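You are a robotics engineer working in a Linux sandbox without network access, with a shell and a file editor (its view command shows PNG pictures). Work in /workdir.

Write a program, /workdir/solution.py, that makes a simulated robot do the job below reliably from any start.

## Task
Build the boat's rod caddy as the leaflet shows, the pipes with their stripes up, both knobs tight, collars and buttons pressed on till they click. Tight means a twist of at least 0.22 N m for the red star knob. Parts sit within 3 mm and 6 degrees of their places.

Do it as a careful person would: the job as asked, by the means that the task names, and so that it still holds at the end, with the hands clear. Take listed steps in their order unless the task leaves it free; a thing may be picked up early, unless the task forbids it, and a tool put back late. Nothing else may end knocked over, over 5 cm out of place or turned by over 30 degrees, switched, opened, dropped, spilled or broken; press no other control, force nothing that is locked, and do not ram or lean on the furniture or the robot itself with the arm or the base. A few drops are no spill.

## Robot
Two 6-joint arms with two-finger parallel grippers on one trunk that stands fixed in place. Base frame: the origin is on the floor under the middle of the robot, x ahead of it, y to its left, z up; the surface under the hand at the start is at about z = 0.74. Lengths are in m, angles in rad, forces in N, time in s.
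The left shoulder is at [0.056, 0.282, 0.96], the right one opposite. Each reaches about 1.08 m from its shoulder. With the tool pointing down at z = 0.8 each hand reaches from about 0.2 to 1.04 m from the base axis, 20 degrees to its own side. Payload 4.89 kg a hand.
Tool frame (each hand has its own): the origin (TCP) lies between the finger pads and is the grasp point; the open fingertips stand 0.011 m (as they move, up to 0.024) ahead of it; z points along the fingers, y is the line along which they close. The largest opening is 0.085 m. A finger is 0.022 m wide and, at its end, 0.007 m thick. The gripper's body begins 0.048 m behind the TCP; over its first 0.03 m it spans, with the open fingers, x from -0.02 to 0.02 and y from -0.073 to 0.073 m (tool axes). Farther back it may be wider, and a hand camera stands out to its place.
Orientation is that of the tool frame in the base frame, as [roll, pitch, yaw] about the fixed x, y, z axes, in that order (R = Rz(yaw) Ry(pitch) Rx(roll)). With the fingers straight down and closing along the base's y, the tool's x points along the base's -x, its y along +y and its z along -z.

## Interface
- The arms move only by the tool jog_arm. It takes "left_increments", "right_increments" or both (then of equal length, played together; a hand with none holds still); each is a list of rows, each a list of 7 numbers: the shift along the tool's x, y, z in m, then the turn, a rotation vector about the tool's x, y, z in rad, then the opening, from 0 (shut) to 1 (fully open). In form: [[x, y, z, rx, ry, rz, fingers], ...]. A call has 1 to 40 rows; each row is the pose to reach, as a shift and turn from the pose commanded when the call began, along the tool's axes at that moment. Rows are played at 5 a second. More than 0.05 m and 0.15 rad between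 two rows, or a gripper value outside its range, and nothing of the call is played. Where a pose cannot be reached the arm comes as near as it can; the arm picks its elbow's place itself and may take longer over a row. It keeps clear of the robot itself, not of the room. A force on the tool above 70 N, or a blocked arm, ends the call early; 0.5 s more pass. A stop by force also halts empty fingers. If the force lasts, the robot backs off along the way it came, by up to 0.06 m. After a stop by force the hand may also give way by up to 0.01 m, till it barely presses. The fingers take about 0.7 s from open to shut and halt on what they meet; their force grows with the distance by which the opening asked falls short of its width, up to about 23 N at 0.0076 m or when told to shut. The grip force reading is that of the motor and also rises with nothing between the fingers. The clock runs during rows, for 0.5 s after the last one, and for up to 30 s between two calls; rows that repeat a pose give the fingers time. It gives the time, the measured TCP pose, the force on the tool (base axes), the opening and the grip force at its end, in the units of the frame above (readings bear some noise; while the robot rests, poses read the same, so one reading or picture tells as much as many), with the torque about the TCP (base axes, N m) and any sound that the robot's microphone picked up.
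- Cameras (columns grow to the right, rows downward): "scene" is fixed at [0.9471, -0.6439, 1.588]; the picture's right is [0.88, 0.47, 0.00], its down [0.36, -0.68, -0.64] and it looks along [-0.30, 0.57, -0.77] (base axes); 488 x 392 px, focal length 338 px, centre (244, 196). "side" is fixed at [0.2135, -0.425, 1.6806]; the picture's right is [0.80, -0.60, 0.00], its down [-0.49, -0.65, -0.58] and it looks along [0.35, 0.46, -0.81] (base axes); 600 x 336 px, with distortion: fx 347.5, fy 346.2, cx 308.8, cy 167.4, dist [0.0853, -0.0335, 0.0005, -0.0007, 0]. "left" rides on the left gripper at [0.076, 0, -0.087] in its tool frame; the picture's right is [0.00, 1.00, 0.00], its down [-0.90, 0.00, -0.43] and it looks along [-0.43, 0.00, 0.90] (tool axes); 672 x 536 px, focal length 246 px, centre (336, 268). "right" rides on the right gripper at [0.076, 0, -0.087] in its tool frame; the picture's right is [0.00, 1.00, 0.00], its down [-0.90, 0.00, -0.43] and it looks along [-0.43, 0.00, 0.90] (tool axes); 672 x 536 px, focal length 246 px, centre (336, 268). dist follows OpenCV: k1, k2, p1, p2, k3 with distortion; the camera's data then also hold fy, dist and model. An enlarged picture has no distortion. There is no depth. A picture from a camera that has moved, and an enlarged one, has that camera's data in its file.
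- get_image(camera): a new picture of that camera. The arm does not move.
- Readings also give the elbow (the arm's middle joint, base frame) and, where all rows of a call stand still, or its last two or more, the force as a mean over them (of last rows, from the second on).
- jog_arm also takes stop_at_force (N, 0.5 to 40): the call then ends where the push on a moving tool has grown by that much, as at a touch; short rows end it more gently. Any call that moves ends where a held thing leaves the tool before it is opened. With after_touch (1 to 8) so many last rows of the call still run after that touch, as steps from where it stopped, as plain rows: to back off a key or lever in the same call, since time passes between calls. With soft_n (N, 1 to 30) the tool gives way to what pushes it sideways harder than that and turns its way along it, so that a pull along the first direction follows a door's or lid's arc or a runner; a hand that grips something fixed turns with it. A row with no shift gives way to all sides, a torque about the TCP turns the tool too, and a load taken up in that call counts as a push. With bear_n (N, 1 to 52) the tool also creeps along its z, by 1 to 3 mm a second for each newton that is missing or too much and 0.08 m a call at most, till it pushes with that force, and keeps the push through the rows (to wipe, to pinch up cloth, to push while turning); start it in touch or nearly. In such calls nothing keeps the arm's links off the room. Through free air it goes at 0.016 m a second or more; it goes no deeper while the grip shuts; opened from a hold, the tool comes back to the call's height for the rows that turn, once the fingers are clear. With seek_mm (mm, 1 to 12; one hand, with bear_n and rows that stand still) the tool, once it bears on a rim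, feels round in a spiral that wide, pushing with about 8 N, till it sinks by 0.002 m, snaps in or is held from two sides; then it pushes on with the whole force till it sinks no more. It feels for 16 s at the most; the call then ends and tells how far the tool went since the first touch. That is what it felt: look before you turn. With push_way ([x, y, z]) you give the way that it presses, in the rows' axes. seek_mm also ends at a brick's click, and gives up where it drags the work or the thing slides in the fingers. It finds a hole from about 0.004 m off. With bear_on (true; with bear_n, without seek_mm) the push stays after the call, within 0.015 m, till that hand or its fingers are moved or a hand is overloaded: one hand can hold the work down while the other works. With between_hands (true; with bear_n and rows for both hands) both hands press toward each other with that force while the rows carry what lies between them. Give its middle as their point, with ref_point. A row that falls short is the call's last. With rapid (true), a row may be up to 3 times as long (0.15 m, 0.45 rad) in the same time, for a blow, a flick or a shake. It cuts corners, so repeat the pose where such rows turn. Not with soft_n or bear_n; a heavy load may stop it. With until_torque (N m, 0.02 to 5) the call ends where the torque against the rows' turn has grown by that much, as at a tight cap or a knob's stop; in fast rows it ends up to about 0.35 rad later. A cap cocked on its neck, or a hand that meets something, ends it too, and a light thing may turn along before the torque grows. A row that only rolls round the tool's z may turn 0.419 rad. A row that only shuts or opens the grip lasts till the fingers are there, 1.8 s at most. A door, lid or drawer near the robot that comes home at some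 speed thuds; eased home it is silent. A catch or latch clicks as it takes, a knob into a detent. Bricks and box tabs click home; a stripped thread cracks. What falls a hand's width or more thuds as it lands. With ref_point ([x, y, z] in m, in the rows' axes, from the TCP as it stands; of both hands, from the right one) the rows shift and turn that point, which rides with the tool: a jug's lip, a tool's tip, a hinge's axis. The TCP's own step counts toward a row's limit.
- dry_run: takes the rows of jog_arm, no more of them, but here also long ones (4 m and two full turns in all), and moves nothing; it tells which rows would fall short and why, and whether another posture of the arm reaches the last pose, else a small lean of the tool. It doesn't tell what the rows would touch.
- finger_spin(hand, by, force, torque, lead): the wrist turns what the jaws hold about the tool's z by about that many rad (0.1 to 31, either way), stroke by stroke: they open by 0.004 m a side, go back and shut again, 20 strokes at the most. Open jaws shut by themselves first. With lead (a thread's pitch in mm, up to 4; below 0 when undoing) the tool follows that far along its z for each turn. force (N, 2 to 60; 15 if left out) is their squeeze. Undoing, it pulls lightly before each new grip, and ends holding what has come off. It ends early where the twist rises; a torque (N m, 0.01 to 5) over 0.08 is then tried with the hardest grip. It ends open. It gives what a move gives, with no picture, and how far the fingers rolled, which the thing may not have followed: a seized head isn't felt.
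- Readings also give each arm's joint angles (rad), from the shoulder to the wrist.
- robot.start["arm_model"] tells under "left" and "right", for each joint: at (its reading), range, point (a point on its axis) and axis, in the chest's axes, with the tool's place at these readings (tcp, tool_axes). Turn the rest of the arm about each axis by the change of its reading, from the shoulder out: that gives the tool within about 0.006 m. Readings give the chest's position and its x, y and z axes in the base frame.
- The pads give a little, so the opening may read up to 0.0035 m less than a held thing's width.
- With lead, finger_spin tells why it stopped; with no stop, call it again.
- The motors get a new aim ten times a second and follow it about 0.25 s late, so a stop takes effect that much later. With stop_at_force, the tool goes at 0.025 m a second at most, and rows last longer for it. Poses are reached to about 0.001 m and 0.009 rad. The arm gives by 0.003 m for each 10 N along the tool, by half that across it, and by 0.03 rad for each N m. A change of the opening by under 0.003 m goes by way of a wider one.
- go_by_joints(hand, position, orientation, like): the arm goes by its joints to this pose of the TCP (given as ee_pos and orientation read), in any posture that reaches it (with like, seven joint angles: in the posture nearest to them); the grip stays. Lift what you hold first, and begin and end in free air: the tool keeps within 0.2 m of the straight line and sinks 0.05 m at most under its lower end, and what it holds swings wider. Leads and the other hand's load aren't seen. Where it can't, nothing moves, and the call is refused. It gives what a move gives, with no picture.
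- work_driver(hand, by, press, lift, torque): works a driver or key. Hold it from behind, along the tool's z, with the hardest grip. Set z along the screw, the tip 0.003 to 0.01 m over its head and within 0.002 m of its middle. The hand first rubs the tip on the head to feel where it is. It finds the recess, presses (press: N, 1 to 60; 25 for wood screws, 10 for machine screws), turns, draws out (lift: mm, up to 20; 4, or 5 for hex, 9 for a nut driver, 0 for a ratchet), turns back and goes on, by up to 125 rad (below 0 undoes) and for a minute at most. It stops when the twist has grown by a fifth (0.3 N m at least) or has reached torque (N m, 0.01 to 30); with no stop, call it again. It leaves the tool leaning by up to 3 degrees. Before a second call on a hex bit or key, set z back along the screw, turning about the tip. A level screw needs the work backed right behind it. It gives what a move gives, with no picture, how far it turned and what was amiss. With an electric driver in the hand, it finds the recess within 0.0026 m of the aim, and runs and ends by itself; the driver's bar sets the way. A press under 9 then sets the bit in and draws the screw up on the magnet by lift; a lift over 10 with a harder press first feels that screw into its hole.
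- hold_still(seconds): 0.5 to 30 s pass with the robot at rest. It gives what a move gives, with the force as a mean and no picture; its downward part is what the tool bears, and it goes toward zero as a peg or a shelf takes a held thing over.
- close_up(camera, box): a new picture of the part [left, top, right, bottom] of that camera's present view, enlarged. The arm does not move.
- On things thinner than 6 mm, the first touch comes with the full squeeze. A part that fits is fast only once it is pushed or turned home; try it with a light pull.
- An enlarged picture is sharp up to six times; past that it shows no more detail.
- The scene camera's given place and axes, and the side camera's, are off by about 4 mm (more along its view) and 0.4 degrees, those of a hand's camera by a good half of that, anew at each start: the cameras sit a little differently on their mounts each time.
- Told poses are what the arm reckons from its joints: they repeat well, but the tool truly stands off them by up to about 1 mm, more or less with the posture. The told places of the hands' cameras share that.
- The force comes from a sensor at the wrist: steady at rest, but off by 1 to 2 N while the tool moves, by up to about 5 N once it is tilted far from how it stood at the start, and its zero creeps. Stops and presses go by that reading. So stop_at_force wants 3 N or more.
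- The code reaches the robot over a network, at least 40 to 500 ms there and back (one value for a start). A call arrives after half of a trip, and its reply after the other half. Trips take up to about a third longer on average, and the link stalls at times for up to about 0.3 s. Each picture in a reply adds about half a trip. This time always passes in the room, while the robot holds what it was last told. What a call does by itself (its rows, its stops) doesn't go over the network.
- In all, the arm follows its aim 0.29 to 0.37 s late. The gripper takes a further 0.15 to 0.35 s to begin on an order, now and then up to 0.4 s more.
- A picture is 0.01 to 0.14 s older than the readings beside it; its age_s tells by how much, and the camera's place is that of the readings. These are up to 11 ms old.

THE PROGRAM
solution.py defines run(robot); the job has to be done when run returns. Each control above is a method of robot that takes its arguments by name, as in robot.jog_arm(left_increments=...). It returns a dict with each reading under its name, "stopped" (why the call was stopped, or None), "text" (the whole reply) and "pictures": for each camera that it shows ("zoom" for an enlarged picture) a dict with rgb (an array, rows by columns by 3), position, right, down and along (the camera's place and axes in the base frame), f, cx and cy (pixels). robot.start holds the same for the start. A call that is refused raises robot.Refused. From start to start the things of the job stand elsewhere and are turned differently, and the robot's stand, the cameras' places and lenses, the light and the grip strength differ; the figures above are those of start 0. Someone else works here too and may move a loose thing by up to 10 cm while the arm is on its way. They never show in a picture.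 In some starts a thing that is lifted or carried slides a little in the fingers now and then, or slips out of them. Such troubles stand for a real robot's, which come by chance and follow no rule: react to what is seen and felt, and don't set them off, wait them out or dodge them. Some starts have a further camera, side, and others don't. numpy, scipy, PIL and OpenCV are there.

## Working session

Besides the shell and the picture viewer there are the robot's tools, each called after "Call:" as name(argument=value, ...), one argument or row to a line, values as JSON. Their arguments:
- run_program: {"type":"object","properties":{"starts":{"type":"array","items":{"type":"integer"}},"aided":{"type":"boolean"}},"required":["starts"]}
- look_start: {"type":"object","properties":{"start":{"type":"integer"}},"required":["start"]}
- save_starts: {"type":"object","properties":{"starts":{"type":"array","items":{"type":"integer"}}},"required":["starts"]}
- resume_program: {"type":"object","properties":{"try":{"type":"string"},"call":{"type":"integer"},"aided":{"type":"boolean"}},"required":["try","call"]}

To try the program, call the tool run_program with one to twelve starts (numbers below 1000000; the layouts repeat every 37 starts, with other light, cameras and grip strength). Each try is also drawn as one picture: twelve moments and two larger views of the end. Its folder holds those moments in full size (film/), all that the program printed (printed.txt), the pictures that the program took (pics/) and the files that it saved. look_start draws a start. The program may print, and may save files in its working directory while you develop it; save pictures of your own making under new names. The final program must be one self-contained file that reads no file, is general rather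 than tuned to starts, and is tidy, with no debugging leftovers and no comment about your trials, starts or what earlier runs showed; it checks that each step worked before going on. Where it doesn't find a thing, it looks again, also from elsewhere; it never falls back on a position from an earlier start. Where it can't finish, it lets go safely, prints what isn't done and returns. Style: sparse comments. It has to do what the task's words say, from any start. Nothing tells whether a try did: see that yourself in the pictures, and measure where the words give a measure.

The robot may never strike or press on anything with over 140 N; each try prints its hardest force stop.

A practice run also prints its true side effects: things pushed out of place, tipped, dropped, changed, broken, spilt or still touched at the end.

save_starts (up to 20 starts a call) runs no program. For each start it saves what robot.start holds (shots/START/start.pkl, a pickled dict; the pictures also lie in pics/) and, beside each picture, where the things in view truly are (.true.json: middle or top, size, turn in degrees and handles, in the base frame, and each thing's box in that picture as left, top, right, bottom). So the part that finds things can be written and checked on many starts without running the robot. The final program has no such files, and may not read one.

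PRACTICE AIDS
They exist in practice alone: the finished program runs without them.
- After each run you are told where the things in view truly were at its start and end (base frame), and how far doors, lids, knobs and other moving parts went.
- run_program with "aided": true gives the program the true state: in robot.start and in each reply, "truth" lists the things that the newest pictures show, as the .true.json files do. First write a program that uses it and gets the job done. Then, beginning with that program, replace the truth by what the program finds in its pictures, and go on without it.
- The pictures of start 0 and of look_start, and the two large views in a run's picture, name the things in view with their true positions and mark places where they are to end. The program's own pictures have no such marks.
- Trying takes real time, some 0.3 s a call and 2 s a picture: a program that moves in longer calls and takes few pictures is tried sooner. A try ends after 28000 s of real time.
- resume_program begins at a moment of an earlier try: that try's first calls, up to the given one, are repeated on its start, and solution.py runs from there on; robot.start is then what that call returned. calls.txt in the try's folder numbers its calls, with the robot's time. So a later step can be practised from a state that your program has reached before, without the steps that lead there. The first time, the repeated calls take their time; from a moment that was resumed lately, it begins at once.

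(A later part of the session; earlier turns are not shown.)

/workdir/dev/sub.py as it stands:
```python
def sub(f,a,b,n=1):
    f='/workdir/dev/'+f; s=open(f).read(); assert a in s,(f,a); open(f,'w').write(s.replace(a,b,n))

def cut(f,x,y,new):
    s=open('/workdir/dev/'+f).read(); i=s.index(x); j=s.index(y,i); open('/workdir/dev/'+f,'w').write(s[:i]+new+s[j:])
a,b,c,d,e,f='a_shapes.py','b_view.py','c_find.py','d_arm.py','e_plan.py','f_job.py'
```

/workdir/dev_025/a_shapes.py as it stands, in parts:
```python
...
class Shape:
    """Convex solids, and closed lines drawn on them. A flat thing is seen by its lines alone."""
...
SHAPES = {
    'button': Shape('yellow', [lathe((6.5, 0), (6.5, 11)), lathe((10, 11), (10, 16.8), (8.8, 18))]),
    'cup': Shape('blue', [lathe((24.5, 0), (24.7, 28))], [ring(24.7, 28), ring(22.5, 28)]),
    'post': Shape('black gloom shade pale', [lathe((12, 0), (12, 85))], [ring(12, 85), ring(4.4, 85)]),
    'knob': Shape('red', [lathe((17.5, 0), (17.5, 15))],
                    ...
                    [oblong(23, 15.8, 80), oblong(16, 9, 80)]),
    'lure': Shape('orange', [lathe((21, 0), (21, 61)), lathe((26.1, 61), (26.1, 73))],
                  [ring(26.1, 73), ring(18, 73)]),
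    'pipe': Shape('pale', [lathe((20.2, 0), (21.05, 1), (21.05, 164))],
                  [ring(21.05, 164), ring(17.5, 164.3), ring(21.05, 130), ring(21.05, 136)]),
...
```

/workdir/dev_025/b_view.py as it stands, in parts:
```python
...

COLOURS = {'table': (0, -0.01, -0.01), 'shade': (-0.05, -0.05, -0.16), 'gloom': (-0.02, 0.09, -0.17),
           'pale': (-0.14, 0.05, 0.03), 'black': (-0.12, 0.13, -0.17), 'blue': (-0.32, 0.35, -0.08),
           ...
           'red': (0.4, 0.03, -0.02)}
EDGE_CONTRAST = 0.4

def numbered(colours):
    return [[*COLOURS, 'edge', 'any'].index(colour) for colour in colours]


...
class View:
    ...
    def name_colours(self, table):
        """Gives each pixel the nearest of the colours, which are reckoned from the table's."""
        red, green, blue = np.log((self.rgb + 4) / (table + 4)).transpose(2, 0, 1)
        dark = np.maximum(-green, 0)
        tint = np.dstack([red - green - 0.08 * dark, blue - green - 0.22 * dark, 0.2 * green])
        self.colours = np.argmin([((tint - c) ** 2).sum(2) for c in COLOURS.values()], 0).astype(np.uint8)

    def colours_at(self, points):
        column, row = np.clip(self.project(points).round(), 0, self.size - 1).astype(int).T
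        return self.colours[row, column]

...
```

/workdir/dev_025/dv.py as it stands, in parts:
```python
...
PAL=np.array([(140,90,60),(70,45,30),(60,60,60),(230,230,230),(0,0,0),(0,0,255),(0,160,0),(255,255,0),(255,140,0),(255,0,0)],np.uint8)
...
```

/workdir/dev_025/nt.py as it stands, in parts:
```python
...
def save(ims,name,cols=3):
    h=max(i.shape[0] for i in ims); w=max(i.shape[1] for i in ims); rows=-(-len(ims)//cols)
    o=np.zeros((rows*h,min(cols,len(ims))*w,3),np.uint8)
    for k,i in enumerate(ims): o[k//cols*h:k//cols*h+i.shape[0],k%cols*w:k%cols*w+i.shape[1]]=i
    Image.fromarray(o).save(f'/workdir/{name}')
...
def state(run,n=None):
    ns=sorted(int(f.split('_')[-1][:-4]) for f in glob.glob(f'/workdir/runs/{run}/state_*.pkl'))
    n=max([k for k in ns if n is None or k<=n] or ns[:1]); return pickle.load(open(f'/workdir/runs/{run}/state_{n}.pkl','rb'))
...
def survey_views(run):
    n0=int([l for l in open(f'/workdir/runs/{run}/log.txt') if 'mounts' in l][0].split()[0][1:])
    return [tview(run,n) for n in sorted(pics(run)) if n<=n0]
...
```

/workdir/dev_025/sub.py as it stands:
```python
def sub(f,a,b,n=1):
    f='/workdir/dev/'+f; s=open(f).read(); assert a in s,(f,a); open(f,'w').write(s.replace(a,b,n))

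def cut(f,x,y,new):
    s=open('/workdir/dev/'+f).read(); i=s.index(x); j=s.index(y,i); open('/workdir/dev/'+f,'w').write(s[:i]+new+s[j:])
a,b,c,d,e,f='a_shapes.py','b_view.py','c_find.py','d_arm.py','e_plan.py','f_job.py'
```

```bash
cd /workdir; cat dev/bench.py dev/dv.py | head -75
```

```text
exec(open('/workdir/dev/nt.py').read())
import time
from collections import defaultdict
runs=sorted(glob.glob('/workdir/runs/019_*'))+sorted(glob.glob('/workdir/runs/016_*'))
R=defaultdict(lambda:defaultdict(list)); t0=time.time()
kinds=sys.argv[2].split(',') if len(sys.argv)>2 else [k for k in COUNTS if k in GRIPS and k!='yoke']
for r in runs:
    r=os.path.basename(r); vs=survey_views(r); job=job_at(r,0); truth=list(job.things)
    if r=='019_start12': truth=[t for t in truth if t.kind!='pipe']+[Thing('pipe',upright(*xy,TABLE)) for xy in [(0.606, 0.262),(0.559, 0.492),(0.961,0.482)]]
    for name,sub in (('all',vs),('L',vs[:3]),('R',vs[6:9])):
        if name not in sys.argv[1]: continue
        for kind in kinds:
            order=list(COUNTS); known=[t for t in truth if (order.index(t.kind)<order.index(kind) if name=='all' else t.kind!=kind)]
            mine=[t for t in truth if t.kind==kind and (name=='all' or (t.pose[1,3]>0.05)==(name=='L'))]
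            got={}; false=[0]
            for i,(q,t) in enumerate(on_table(sub,job.table,kind,known)):
                m=[k for k,u in enumerate(truth) if u.kind==kind and apart(u.pose,t.pose)<0.008]
                if m:
                    if q>got.get(m[0],(0,0))[0]+.03: got[m[0]]=(q,i)
                else: false.append(q)
            for u in mine:
                q,i=got.get(truth.index(u),(0,99)); R[name][kind].append((q,i,max(false),r[-7:],u.pose[:2,3]))
for name in R:
    for kind,v in R[name].items():
        q=np.sort([x[0] for x in v]); print(name,kind,'true',q[:5],'med %.2f'%np.median(q),'rank',sorted(x[1] for x in v)[-4:],'false',np.sort(list({x[2] for x in v}))[::-1][:3],[x[3:] for x in v if x[0]<.4])
print(time.time()-t0)
import sys,pickle,os,numpy as np,cv2
sys.path.insert(0,'/workdir/dev')
from mont import montage
import glob
exec(''.join(open(f).read() for f in sorted(glob.glob('/workdir/dev/[a-h]_*.py'))))
np.set_printoptions(precision=2,suppress=True,linewidth=170)
def mkview(e,mount=np.zeros(6)):
    h=e['cam'];st=e['st']
    v=View(e['pic'],frame(st[h+'_ee_pos'],Rotation.from_euler('xyz',st[h+'_orientation']).as_matrix()),st[h+'_grip_width'],mount); v.raw=e['pic']['rgb']; return v
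def ld(r): return pickle.load(open(glob.glob(f'/workdir/runs/{r}_*/log.pkl')[0],'rb'))
def draw(v,things,others=(),S=2,crop=None,gam=0.6,hand=False):
    im=cv2.resize((255*(v.raw/255.)**gam).astype(np.uint8),None,fx=S,fy=S,interpolation=cv2.INTER_CUBIC)
    for t in things:
        loc,n=v.edges(t,list(others)+list(things))
        for p in (v.project(loc)+0.5)*S-0.5: cv2.circle(im,tuple(int(round(a)) for a in p),1,(255,0,255) if t.kind!='base' else (0,255,255),-1)
    if hand is not False:
        for s in v.hand.solids:
            px=((v.project(apply(v.tool if hand is True else hand,s))+0.5)*S).astype(np.int32); cv2.polylines(im,[cv2.convexHull(px)],True,(0,255,0),1)
    if crop:
        t=things[0]; c=((v.project(apply(t.pose,np.array([0,0,t.shape.height*0.6])))+0.5)*S).astype(int); c=np.clip(c,crop,np.array(im.shape[1::-1])-crop)
        im=im[c[1]-crop:c[1]+crop,c[0]-crop:c[0]+crop]
    return im
KN={'butt cup':'cup','pipe':'pipe','post':'post','yoke':'yoke','sheath':'sheath','lure':'lure','collar':'collar','button':'button'}
def truth_things(T):
    out=[]
    for t in T:
        k=[v for n,v in KN.items() if n in t['name']]
        if k: out.append(Thing(k[0],upright(*t['centre'][:2],t['foot_top_z'][0],np.radians(t['yaw']+90))))
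    return out
STARTS=[0,1,2,3,5,6,8,10,12,14,15,19]
def sv(s):
    return pickle.load(open(f'/workdir/runs/014_start{s}/log.pkl','rb')),truth_things(pickle.load(open(f'/workdir/runs/014_start{s}/truth.pkl','rb')))
G=np.array([(x,y,.74) for x in np.arange(.62,1.0,.01) for y in np.arange(-.3,.6,.01)])
DEBUG=DEBUG2=lambda *a:0
PAL=np.array([(140,90,60),(70,45,30),(60,60,60),(230,230,230),(0,0,0),(0,0,255),(0,160,0),(255,255,0),(255,140,0),(255,0,0)],np.uint8)
def svv(s):
    L,T=sv(s); V=[]
    for cam in('left','right'):
        vs=[mkview(e) for e in L if e['cam']==cam]
        tab=np.median(np.vstack([v.sample(v.rgb,v.project(G[v.sees(G,[])])) for v in vs[:3]]),0)
        for v in vs: v.name_colours(tab)
        V+=vs
    return V,T
```

```bash
cd /workdir; nproc; free -g | head -2; cat > /tmp/p.py <<'E'
exec(open('/workdir/dev/sub.py').read())
cut(b,"COLOURS = {","EDGE_CONTRAST",'''# Each colour beside the table's: how much redder, bluer and brighter it is. Lemon is yellow in strong light.
COLOURS = {'table': (0, -0.01, -0.01), 'shade': (-0.05, -0.05, -0.16), 'gloom': (-0.02, 0.09, -0.17),
           'pale': (-0.14, 0.05, 0.03), 'black': (-0.12, 0.13, -0.17), 'blue': (-0.32, 0.35, -0.08),
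           'green': (-0.47, -0.15, -0.06), 'yellow': (-0.03, -0.45, 0.05), 'lemon': (-0.14, -0.24, 0.13),
           'orange': (0.38, -0.26, -0.06), 'red': (0.4, 0.03, -0.02), 'glare': (0, 0, 9)}
''')
cut(b,'''        """Gives each pixel the nearest''',"    def colours_at",'''        """Gives each pixel the nearest colour. A channel that is full may truly be brighter than it reads."""
        read, full = np.log((self.rgb + 4) / (table + 4)).transpose(2, 0, 1), self.rgb.transpose(2, 0, 1) > 243
        misfits = []
        for name, (redder, bluer, brighter) in COLOURS.items():
            green = read[1] + full[1] * np.maximum(read[2] - bluer - read[1], 0)
            red = read[0] + full[0] * np.maximum(green + redder - read[0], 0)
            blue = read[2] + full[2] * np.maximum(green + bluer - read[2], 0)
            dark, added = np.maximum(-green, 0), red + green + blue - read.sum(0)
            misfits.append((red - green - 0.08 * dark - redder) ** 2 + (blue - green - 0.22 * dark - bluer) ** 2
                           + (0.2 * green - brighter) ** 2 + (-0.004 * full[0] if name == 'table' else 0.08 * added ** 2))
        self.colours = np.argmin(misfits, 0).astype(np.uint8)
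        self.colours[full.all(0) & (read[2] < 0.6)] = numbered(['glare'])

''')
sub(a,"Shape('yellow',","Shape('yellow lemon glare',")
sub(a,"Shape('blue',","Shape('blue glare',")
sub(a,"Shape('orange',","Shape('orange glare',")
sub(a,"Shape('pale',","Shape('pale glare',",9)
sub(a,"'black gloom shade pale'","'black gloom shade pale glare'")
E
cp -r dev dev_pre_glare; python3 /tmp/p.py; sed -i 's/(255,255,0),(255,140,0),(255,0,0)\],np.uint8)/(255,255,0),(200,255,0),(255,140,0),(255,0,0),(255,200,255)],np.uint8)/' dev/dv.py; cat > /tmp/v.py <<'E'
exec(open('/workdir/dev/nt.py').read())
run='025_start79'
V=survey_views(run)
import time; t=time.time(); V[7].name_colours(state(run)['arms'][1][3]); print(time.time()-t)
save([cv2.resize(PAL[V[k].colours],None,fx=.7,fy=.7,interpolation=cv2.INTER_AREA) for k in (0,1,4,7,8,10)],'m.png',3)
E
python3 /tmp/v.py
```

```text
2
               total        used        free      shared  buff/cache   available
Mem:               3           0           3           0           0           3
0.28869032859802246
```

View /workdir/m.png

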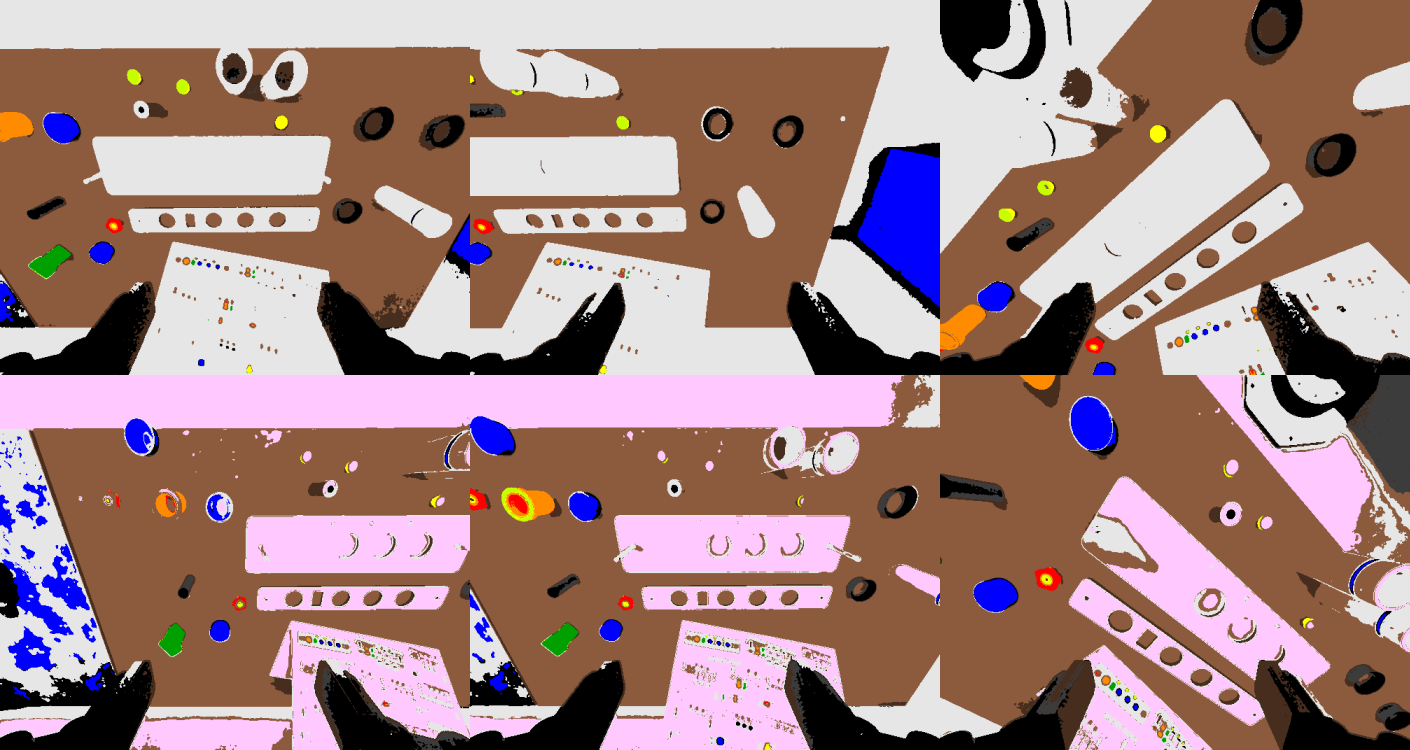

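```bash
cd /workdir && ls && wc -l dev/*.py && diff -r dev_pre_glare dev | grep -v '^Only' | head -200
```

```text
dev
dev_016
dev_019
dev_025
dev_pre_glare
m.png
pics
runs
shots
solution.py
start0
   211 dev/a_shapes.py
   199 dev/b_view.py
    26 dev/bench.py
    25 dev/beside.py
    11 dev/build.py
   269 dev/c_find.py
   264 dev/d_arm.py
    43 dev/dv.py
    15 dev/e1.py
    20 dev/e2.py
    36 dev/e3.py
    20 dev/e4.py
    12 dev/e5.py
    16 dev/e6.py
    29 dev/e7.py
    21 dev/e8.py
    19 dev/e9.py
   145 dev/e_plan.py
    20 dev/ev.py
   607 dev/f_job.py
    53 dev/fitdim.py
     9 dev/geo0.py
    42 dev/geo1.py
    14 dev/knobs.py
    15 dev/mont.py
    40 dev/nt.py
     1 dev/scenario.py
    16 dev/stat.py
     6 dev/sub.py
    13 dev/t.py
    11 dev/t2.py
    42 dev/vlib.py
    55 dev/xlib.py
    46 dev/z_dbg.py
  2371 total
diff -r dev_pre_glare/a_shapes.py dev/a_shapes.py
144,146c144,146
<     'button': Shape('yellow', [lathe((6.5, 0), (6.5, 11)), lathe((10, 11), (10, 16.8), (8.8, 18))]),
<     'cup': Shape('blue', [lathe((24.5, 0), (24.7, 28))], [ring(24.7, 28), ring(22.5, 28)]),
<     'post': Shape('black gloom shade pale', [lathe((12, 0), (12, 85))], [ring(12, 85), ring(4.4, 85)]),
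---
>     'button': Shape('yellow lemon glare', [lathe((6.5, 0), (6.5, 11)), lathe((10, 11), (10, 16.8), (8.8, 18))]),
>     'cup': Shape('blue glare', [lathe((24.5, 0), (24.7, 28))], [ring(24.7, 28), ring(22.5, 28)]),
>     'post': Shape('black gloom shade pale glare', [lathe((12, 0), (12, 85))], [ring(12, 85), ring(4.4, 85)]),
151c151
<     'lure': Shape('orange', [lathe((21, 0), (21, 61)), lathe((26.1, 61), (26.1, 73))],
---
>     'lure': Shape('orange glare', [lathe((21, 0), (21, 61)), lathe((26.1, 61), (26.1, 73))],
153c153
<     'pipe': Shape('pale', [lathe((20.2, 0), (21.05, 1), (21.05, 164))],
---
>     'pipe': Shape('pale glare', [lathe((20.2, 0), (21.05, 1), (21.05, 164))],
157c157
<     'yoke': Shape('pale', [slab(29, 220, 0, 12, corner=10)],
---
>     'yoke': Shape('pale glare', [slab(29, 220, 0, 12, corner=10)],
161c161
<     'base': Shape('pale', [slab(56, 230, 0, BASE_TOP, corner=12)]
---
>     'base': Shape('pale glare', [slab(56, 230, 0, BASE_TOP, corner=12)]
165c165
<     'leaflet': Shape('pale', [slab(148.5, 210, 0, 7),
---
>     'leaflet': Shape('pale glare', [slab(148.5, 210, 0, 7),
diff -r dev_pre_glare/b_view.py dev/b_view.py
4a5
> # Each colour beside the table's: how much redder, bluer and brighter it is. Lemon is yellow in strong light.
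7,8c8,9
<            'green': (-0.47, -0.15, -0.06), 'yellow': (-0.03, -0.45, 0.05), 'orange': (0.38, -0.26, -0.06),
<            'red': (0.4, 0.03, -0.02)}
---
>            'green': (-0.47, -0.15, -0.06), 'yellow': (-0.03, -0.45, 0.05), 'lemon': (-0.14, -0.24, 0.13),
>            'orange': (0.38, -0.26, -0.06), 'red': (0.4, 0.03, -0.02), 'glare': (0, 0, 9)}
47,51c48,59
<         """Gives each pixel the nearest of the colours, which are reckoned from the table's."""
<         red, green, blue = np.log((self.rgb + 4) / (table + 4)).transpose(2, 0, 1)
<         dark = np.maximum(-green, 0)
<         tint = np.dstack([red - green - 0.08 * dark, blue - green - 0.22 * dark, 0.2 * green])
<         self.colours = np.argmin([((tint - c) ** 2).sum(2) for c in COLOURS.values()], 0).astype(np.uint8)
---
>         """Gives each pixel the nearest colour. A channel that is full may truly be brighter than it reads."""
>         read, full = np.log((self.rgb + 4) / (table + 4)).transpose(2, 0, 1), self.rgb.transpose(2, 0, 1) > 243
>         misfits = []
>         for name, (redder, bluer, brighter) in COLOURS.items():
>             green = read[1] + full[1] * np.maximum(read[2] - bluer - read[1], 0)
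>             red = read[0] + full[0] * np.maximum(green + redder - read[0], 0)
>             blue = read[2] + full[2] * np.maximum(green + bluer - read[2], 0)
>             dark, added = np.maximum(-green, 0), red + green + blue - read.sum(0)
>             misfits.append((red - green - 0.08 * dark - redder) ** 2 + (blue - green - 0.22 * dark - bluer) ** 2
>                            + (0.2 * green - brighter) ** 2 + (-0.004 * full[0] if name == 'table' else 0.08 * added ** 2))
>         self.colours = np.argmin(misfits, 0).astype(np.uint8)
>         self.colours[full.all(0) & (read[2] < 0.6)] = numbered(['glare'])
diff -r dev_pre_glare/dv.py dev/dv.py
35c35
< PAL=np.array([(140,90,60),(70,45,30),(60,60,60),(230,230,230),(0,0,0),(0,0,255),(0,160,0),(255,255,0),(255,140,0),(255,0,0)],np.uint8)
---
> PAL=np.array([(140,90,60),(70,45,30),(60,60,60),(230,230,230),(0,0,0),(0,0,255),(0,160,0),(255,255,0),(200,255,0),(255,140,0),(255,0,0),(255,200,255)],np.uint8)
```

```bash
cd /workdir && cat dev/a_shapes.py dev/b_view.py
```

```text
"""Builds the rod caddy: buttons, cups, posts, yoke, knobs, sheath, lure cup, pipes, collars."""
import itertools
from collections import namedtuple
from functools import lru_cache

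import cv2
import numpy as np
from scipy.optimize import least_squares
from scipy.spatial import ConvexHull
from scipy.spatial.transform import Rotation

TABLE = 0.74
MM = 0.001
WIDEST = 0.085
UP = np.array([0.0, 0.0, 1.0])
DOWN = np.diag([-1.0, 1.0, -1.0])


class Trouble(Exception):
    """A step could not be done."""


class Surprise(Trouble):
    """The table does not look as it did."""


# ---------------------------------------------------------------- poses

def frame(position=(0, 0, 0), rotation=np.eye(3)):
    pose = np.eye(4)
    pose[:3, :3], pose[:3, 3] = rotation, position
    return pose


def upright(x, y, z, yaw=0.0):
    return frame((x, y, z), Rotation.from_euler('z', yaw).as_matrix())


def apply(pose, points):
    return points @ pose[:3, :3].T + pose[:3, 3]


def shifted(pose, by):
    return frame(pose[:3, 3] + by, pose[:3, :3])


def nudged(pose, step):
    """The pose moved by a shift and a rotation vector in its own axes."""
    return pose @ frame(step[:3], Rotation.from_rotvec(step[3:]).as_matrix())


def spun(pose, turn):
    return pose @ upright(0, 0, 0, turn)


def step_between(a, b):
    relative = np.linalg.inv(a) @ b
    return np.r_[relative[:3, 3], Rotation.from_matrix(relative[:3, :3]).as_rotvec()]


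def heading(pose):
    return np.arctan2(-pose[0, 1], pose[1, 1])


def wrap(angle, period=2 * np.pi):
    return (angle + period / 2) % period - period / 2


def apart(a, b):
    return np.linalg.norm(a[:2, 3] - b[:2, 3])


# ---------------------------------------------------------------- shapes (given in mm)

def ring(r, z, x=0, y=0, lobes=0):
    a = np.linspace(0, 2 * np.pi, 40, endpoint=False)
    r = r + lobes * np.cos(5 * a)
    return np.c_[x + r * np.cos(a), y + r * np.sin(a), np.full(len(a), z)] * MM


def oblong(half_x, half_y, z, y=0, corner=0):
    a = np.linspace(0, np.pi / 2, 4 if corner else 1)
    points = [(sx * (half_x - corner) + corner * np.cos(t + k * np.pi / 2),
               y + sy * (half_y - corner) + corner * np.sin(t + k * np.pi / 2), z)
              for k, (sx, sy) in enumerate(((1, 1), (-1, 1), (-1, -1), (1, -1))) for t in a]
    return np.array(points) * MM


def lathe(*profile, x=0, y=0):
    return np.vstack([ring(r, z, x, y) for r, z in profile])


def slab(half_x, half_y, low, high, corner=0):
    return np.vstack([oblong(half_x, half_y, z, corner=corner) for z in (low, high)])


def block(xs, ys, zs):
    return np.array(list(itertools.product(xs, ys, zs))) * MM


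def around(points, margin, pitch):
    """Points at even steps round the outline that the points have from above, set out by the margin."""
    corners = points[ConvexHull(points[:, :2]).vertices, :2]
    sides = np.roll(corners, -1, 0) - corners
    lengths = np.linalg.norm(sides, axis=1)
    count = max(int(lengths.sum() / pitch), 10)
    way = (np.arange(count) + 0.5) / count * lengths.sum()
    k = np.searchsorted(np.cumsum(lengths), way)
    along = sides[k] / lengths[k, None]
    return corners[k] + along * (way - (np.cumsum(lengths) - lengths)[k])[:, None] + margin * along[:, ::-1] * [1, -1]


def layers(outline, heights):
    return np.array([(x, y, z) for z in heights for x, y in outline])


class Shape:
    """Convex solids, and closed lines drawn on them. A flat thing is seen by its lines alone."""

    def __init__(self, colours, solids, lines=(), flat=False):
        self.colours, self.solids, self.lines = colours.split(), solids, lines
        self.outlined = () if flat else solids
        self.planes = [np.unique(ConvexHull(s).equations.round(6), axis=0) for s in solids]
        self.points = np.vstack(solids)
        self.height = self.points[:, 2].max()
        self.radius = np.hypot(*self.points[:, :2].T).max()
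        skin = []
        for solid in solids[:1] if flat else solids:
            low, high = solid[:, 2].min(), solid[:, 2].max()
            heights = [high] if flat else np.arange(high - MM, low + 4 * MM, -0.022)
            skin.append(layers(around(solid, -3.5 * MM, 0.02), heights))
        self.skin = np.vstack(skin)
        centres = layers(around(self.points, -4 * MM, 0.014), np.arange(6 * MM, self.height, 0.012))
        self.balls = np.c_[centres, np.full(len(centres), 6 * MM)]


SOCKETS = (125, 50, -25)
PINS = [(-43, 87.5), (-43, 12.5), (-43, -62.5)]
STUDS = (200, -200)
SHEATH_HOLE, LURE_HOLE, WEB = -80, -135, 12.5
PIPE_FOOT, BASE_TOP, PIN_TOP, YOKE_SEAT, YOKE_TOP, STUD_TOP = 14.5, 22, 32, 107, 119, 130

SHAPES = {
    'button': Shape('yellow lemon glare', [lathe((6.5, 0), (6.5, 11)), lathe((10, 11), (10, 16.8), (8.8, 18))]),
    'cup': Shape('blue glare', [lathe((24.5, 0), (24.7, 28))], [ring(24.7, 28), ring(22.5, 28)]),
    'post': Shape('black gloom shade pale glare', [lathe((12, 0), (12, 85))], [ring(12, 85), ring(4.4, 85)]),
    'knob': Shape('red', [lathe((17.5, 0), (17.5, 15))],
                  [ring(16.7, 15.4, lobes=1.7), ring(8.5, 15.7), ring(5, 15.7)], flat=True),
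    'sheath': Shape('green', [slab(19, 12, 0, 66), slab(23, 15.8, 66, 80)],
                    [oblong(23, 15.8, 80), oblong(16, 9, 80)]),
    'lure': Shape('orange glare', [lathe((21, 0), (21, 61)), lathe((26.1, 61), (26.1, 73))],
                  [ring(26.1, 73), ring(18, 73)]),
    'pipe': Shape('pale glare', [lathe((20.2, 0), (21.05, 1), (21.05, 164))],
                  [ring(21.05, 164), ring(17.5, 164.3), ring(21.05, 130), ring(21.05, 136)]),
    'collar': Shape('black gloom shade', [lathe((24.25, 0), (24.25, 15.5)), lathe((24.25, 15.5), (27.9, 27))],
                    [ring(27.9, 27), ring(25.3, 27)]),
    'yoke': Shape('pale glare', [slab(29, 220, 0, 12, corner=10)],
                  [oblong(29, 220, 12, corner=10), oblong(19.5, 12.5, 12, y=SHEATH_HOLE)]
                  + [ring(21.45, 12, y=y) for y in SOCKETS + (LURE_HOLE,)]
                  + [ring(4.3, 12, y=y) for y in STUDS], flat=True),
    'base': Shape('pale glare', [slab(56, 230, 0, BASE_TOP, corner=12)]
                  + [lathe((4, BASE_TOP), (4, STUD_TOP), y=y) for y in STUDS],
                  [oblong(56, 230, BASE_TOP, corner=12)]
                  + [ring(24.8, BASE_TOP, y=y) for y in SOCKETS], flat=True),
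    'leaflet': Shape('pale glare', [slab(148.5, 210, 0, 7),
                              np.vstack([oblong(148.5, 210, 0), block((-62,), (-210, 210), (-143,))])],
                     [oblong(148.5, 210, 7)], flat=True),
}


def fingertip(opening):
    """How far the fingertips stand ahead of the TCP."""
    return np.sqrt(0.0575 ** 2 - (opening / 2 - 0.0055) ** 2) - 0.033


@lru_cache(maxsize=None)
def hand_shape(opening_mm):
    """What of a hand its camera sees."""
    inner, tip = opening_mm / 2, fingertip(opening_mm * MM) / MM
    solids = [block((-20, 20), (-38, 38), (-52, -80))]
    for s in (1, -1):
        joint = block((-18, 18), (s * (inner + 1), s * (inner + 34)), (tip - 46, tip - 58))
        solids += [block((-11, 11), (s * inner, s * (inner + 7.5)), (tip, tip - 38)),
                   block((-11, 11), (s * (inner + 4), s * (inner + 13.5)), (tip - 6, tip - 46)),
                   np.vstack([block((-14, 14), (s * (inner + 4), s * (inner + 16)), (tip - 30,)), joint]),
                   np.vstack([joint, block((-20, 20), (s * 6, s * (64 + 0.11 * opening_mm)), (-58, -92))])]
    return Shape('black', solids)


def hand_balls(opening):
    """Balls (x, y, z, radius) that fill a hand."""
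    inner, tip = opening / MM / 2, fingertip(opening) / MM
    balls = [(0, 0, -68, 24), (0, 0, -125, 44), (0, 0, -165, 46), (0, 0, -205, 50),
             (-42, 0, -102, 28), (80, 0, -99, 28), (55, 0, -112, 20)]
    for s in (1, -1):
        balls += [(x, s * (inner + 3.7), tip - 3, 3.8) for x in (-8, 0, 8)]
        balls += [(x, s * (inner + 7), tip - z, 7) for x in (-6, 6) for z in (12, 22, 32)]
        balls += [(0, s * (inner + 16), tip - 52, 21), (0, s * 22, -68, 24), (0, s * (46 + inner / 5), -70, 24)]
    return np.array(balls) * MM


class Thing:
    def __init__(self, kind, pose):
        self.kind, self.pose = kind, pose

    @property
    def shape(self):
        return SHAPES[self.kind]

    def points(self):
        return apply(self.pose, self.shape.points)


# ---------------------------------------------------------------- pictures

# Each colour beside the table's: how much redder, bluer and brighter it is. Lemon is yellow in strong light.
COLOURS = {'table': (0, -0.01, -0.01), 'shade': (-0.05, -0.05, -0.16), 'gloom': (-0.02, 0.09, -0.17),
           'pale': (-0.14, 0.05, 0.03), 'black': (-0.12, 0.13, -0.17), 'blue': (-0.32, 0.35, -0.08),
           'green': (-0.47, -0.15, -0.06), 'yellow': (-0.03, -0.45, 0.05), 'lemon': (-0.14, -0.24, 0.13),
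           'orange': (0.38, -0.26, -0.06), 'red': (0.4, 0.03, -0.02), 'glare': (0, 0, 9)}
EDGE_CONTRAST = 0.4


def numbered(colours):
    return [[*COLOURS, 'edge', 'any'].index(colour) for colour in colours]


def hidden(eye, points, shape, pose, margin):
    """Which points the shape, grown by the margin, hides from the eye."""
    inverse = np.linalg.inv(pose)
    eye = apply(inverse, eye)
    rays = apply(inverse, points) - eye
    covered = np.zeros(len(points), bool)
    for planes in shape.planes:
        gap = margin - planes[:, :3] @ eye - planes[:, 3]
        rate = rays @ planes[:, :3].T
        t = gap / np.where(abs(rate) < 1e-9, 1e-9, rate)
        enter = np.where(rate < -1e-9, t, 0).max(1)
        leave = np.where(rate < -1e-9, 1, t).min(1)
        covered |= np.maximum(enter, 0) < np.minimum(leave, 1)
    return covered


class View:
    """A hand camera's picture with the pose and opening of that hand."""

    def __init__(self, picture, tool, opening, mount=np.zeros(6)):
        self.rgb = cv2.GaussianBlur(picture['rgb'].astype(np.float32), (0, 0), 0.8)
        self.size = np.array(self.rgb.shape[1::-1])
        self.root = np.sqrt(self.rgb + 4)
        self.edgy = cv2.morphologyEx(self.root, cv2.MORPH_GRADIENT, np.ones((5, 5))).max(2) > 3 * EDGE_CONTRAST
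        axes = Rotation.from_matrix(np.array([picture[k] for k in ('right', 'down', 'along')]).T)
        self.told = frame(picture['position'], axes.as_matrix())
        self.f, self.centre = picture['f'], np.array([picture['cx'], picture['cy']]) - 0.5
        self.tool, self.hand = tool, hand_shape(round(opening / MM))
        self.remount(mount)

    def name_colours(self, table):
        """Gives each pixel the nearest colour. A channel that is full may truly be brighter than it reads."""
        read, full = np.log((self.rgb + 4) / (table + 4)).transpose(2, 0, 1), self.rgb.transpose(2, 0, 1) > 243
        misfits = []
        for name, (redder, bluer, brighter) in COLOURS.items():
            green = read[1] + full[1] * np.maximum(read[2] - bluer - read[1], 0)
            red = read[0] + full[0] * np.maximum(green + redder - read[0], 0)
            blue = read[2] + full[2] * np.maximum(green + bluer - read[2], 0)
            dark, added = np.maximum(-green, 0), red + green + blue - read.sum(0)
            misfits.append((red - green - 0.08 * dark - redder) ** 2 + (blue - green - 0.22 * dark - bluer) ** 2
                           + (0.2 * green - brighter) ** 2 + (-0.004 * full[0] if name == 'table' else 0.08 * added ** 2))
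        self.colours = np.argmin(misfits, 0).astype(np.uint8)
        self.colours[full.all(0) & (read[2] < 0.6)] = numbered(['glare'])

    def colours_at(self, points):
        column, row = np.clip(self.project(points).round(), 0, self.size - 1).astype(int).T
        return self.colours[row, column]

    def remount(self, mount):
        self.camera = nudged(self.told, mount)
        self.eye = self.camera[:3, 3]

    def project(self, points):
        local = (points - self.eye) @ self.camera[:3, :3]
        return local[..., :2] / np.maximum(local[..., 2:], 1e-3) * self.f + self.centre

    def inside(self, pixels, border=2):
        return np.all((pixels > border) & (pixels < self.size - 1 - border), -1)

    def sample(self, image, pixels):
        flat = pixels.reshape(-1, pixels.shape[-2], 2).astype(np.float32)
        values = cv2.remap(image, flat, None, cv2.INTER_LINEAR, borderMode=cv2.BORDER_REPLICATE)
        return values.reshape(pixels.shape[:-1] + image.shape[2:])

    def sees(self, points, others, margin=0.3 * MM):
        seen = self.inside(self.project(points), 6) & ~hidden(self.eye, points, self.hand, self.tool, MM)
        pixels = self.project(points)
        for other in others if seen.any() else ():
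            box = self.project(other.points())
            slack = 4 + 5000 * margin
            behind = seen & np.all((pixels > box.min(0) - slack) & (pixels < box.max(0) + slack), 1)
            if behind.any():
                seen[behind] = ~hidden(self.eye, points[behind], other.shape, other.pose, margin)
        return seen

    def edges(self, thing, others):
        """Points on the thing's visible edges, and the edges' normals in the picture."""
        shape, loops = thing.shape, list(thing.shape.lines)
        for solid in shape.outlined:
            pixels = self.project(apply(thing.pose, solid)).astype(np.float32)
            loops.append(solid[cv2.convexHull(pixels, returnPoints=False)[:, 0]])
        a, b = np.vstack(loops), np.vstack([np.roll(loop, -1, 0) for loop in loops])
        run = self.project(apply(thing.pose, b)) - self.project(apply(thing.pose, a))
        length = np.maximum(np.linalg.norm(run, axis=1), 1e-6)
        count = np.clip(length // 6, 1, 100).astype(int)
        edge = np.repeat(np.arange(len(a)), count)
        along = np.concatenate([(np.arange(n) + 0.5) / n for n in count])
        points = apply(thing.pose, a[edge] + (b - a)[edge] * along[:, None])
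        normals = (run[:, ::-1] * [1, -1] / length[:, None])[edge]
        seen = self.sees(points, [other for other in others if other is not thing])
        seen[seen] = ~hidden(self.eye, points[seen], shape, thing.pose, -0.15 * MM)
        return points[seen], normals[seen]

    def contrast(self, pixels, normals):
        step = self.sample(self.root, pixels + normals) - self.sample(self.root, pixels - normals)
        return np.linalg.norm(step, axis=-1)

    def nearest_edges(self, pixels, normals, reach):
        """How far along each normal the best edge lies, and whether there is one."""
        t = np.arange(-reach - 0.5, reach + 0.6, 0.5)
        strength = self.contrast(pixels[:, None] + normals[:, None] * t[:, None], normals[:, None])
        left, middle, right = strength[:, :-2], strength[:, 1:-1], strength[:, 2:]
        peaks = np.where((middle >= left) & (middle >= right), middle, 0)
        best = np.argmax(np.sqrt(peaks) * np.exp(-0.5 * (t[1:-1] / reach) ** 2), 1)
        pick = np.arange(len(pixels)), best
        bend = np.minimum(left[pick] - 2 * middle[pick] + right[pick], -1e-6)
        offset = t[1:-1][best] + 0.25 * (left[pick] - right[pick]) / bend
        return offset, peaks[pick] > EDGE_CONTRAST


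def match_edges(view, things, others, reach):
    """Edge points of the things with the picture's lines that they belong on, and how many were sought."""
    points, normals = map(np.vstack, zip(*(view.edges(thing, others) for thing in things)))
    if len(points) == 0:
        return points, normals, np.zeros(0), 0
    pixels = view.project(points)
    offset, found = view.nearest_edges(pixels, normals, reach)
    level = (pixels * normals).sum(1) + offset
    return points[found], normals[found], level[found], len(points)


def misfit(view, match, move):
    points, normals, level, _ = match
    return (view.project(apply(move, points)) * normals).sum(1) - level


def softened(errors, scale):
    return np.sign(errors) * scale * np.sqrt(np.log1p((errors / scale) ** 2))


def move_about(pivot, step):
    return nudged(pivot, step) @ np.linalg.inv(pivot)


def grid(x=None, y=None, z=None, roll=None, pitch=None, yaw=None):
    """All steps within the given (extent, pitch) of each freedom."""
    ticks = [np.arange(-round(a[0] / a[1]), round(a[0] / a[1]) + 1) * a[1] if a else [0.0]
             for a in (x, y, z, roll, pitch, yaw)]
    return np.array(list(itertools.product(*ticks)))


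def search(views, things, others, pivot, steps):
    """Moves the things by that step about the pivot which lays their edges best on the pictures'."""
    turns = Rotation.from_rotvec(steps[:, 3:]).as_matrix()
    score = np.zeros(len(steps))
    for view in views:
        points, normals = map(np.vstack, zip(*(view.edges(thing, others) for thing in things)))
        every = len(points) // 120 + 1
        local, normals = apply(np.linalg.inv(pivot), points[::every]), normals[::every]
        if len(local):
            moved = apply(pivot, local @ turns.transpose(0, 2, 1) + steps[:, None, :3])
            score += every * np.sqrt(np.minimum(view.contrast(view.project(moved), 1.5 * normals), 3)).sum(1)
    move = move_about(pivot, steps[np.argmax(score)])
    for thing in things:
        thing.pose = move @ thing.pose


def refine(views, things, others, pivot, spread, reaches=(3, 2, 1.5)):
    """Fits the things as one body to the edges, each freedom about the pivot held back by its spread.
    Returns the share of their visible edges that match."""
    starts, spread = [thing.pose for thing in things], np.asarray(spread, float)
    free, x = np.diag(spread)[spread > 0], np.zeros(np.count_nonzero(spread))
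    for reach in reaches:
        matches = [match_edges(view, things, others, reach) for view in views]
        back = np.linalg.inv(move_about(pivot, x @ free))

        def errors(x):
            move = move_about(pivot, x @ free) @ back
            return np.concatenate([misfit(view, match, move) for view, match in zip(views, matches)])

        x = least_squares(lambda x: np.r_[softened(errors(x), reach / 3), x], x, max_nfev=8).x
        for thing, start in zip(things, starts):
            thing.pose = move_about(pivot, x @ free) @ start
    return np.sum(abs(errors(x)) < 1.2) / max(20, sum(match[3] for match in matches))


def colour_share(views, thing, others, least=0.5):
    """How much of the thing's visible skin has its colour; None if too little is visible."""
    points, others = apply(thing.pose, thing.shape.skin), [other for other in others if other is not thing]
    colours = np.concatenate([view.colours_at(points[view.sees(points, others)]) for view in views])
    if len(colours) < max(least * len(points), 5):
        return None
    return np.isin(colours, numbered(thing.shape.colours)).mean()
```

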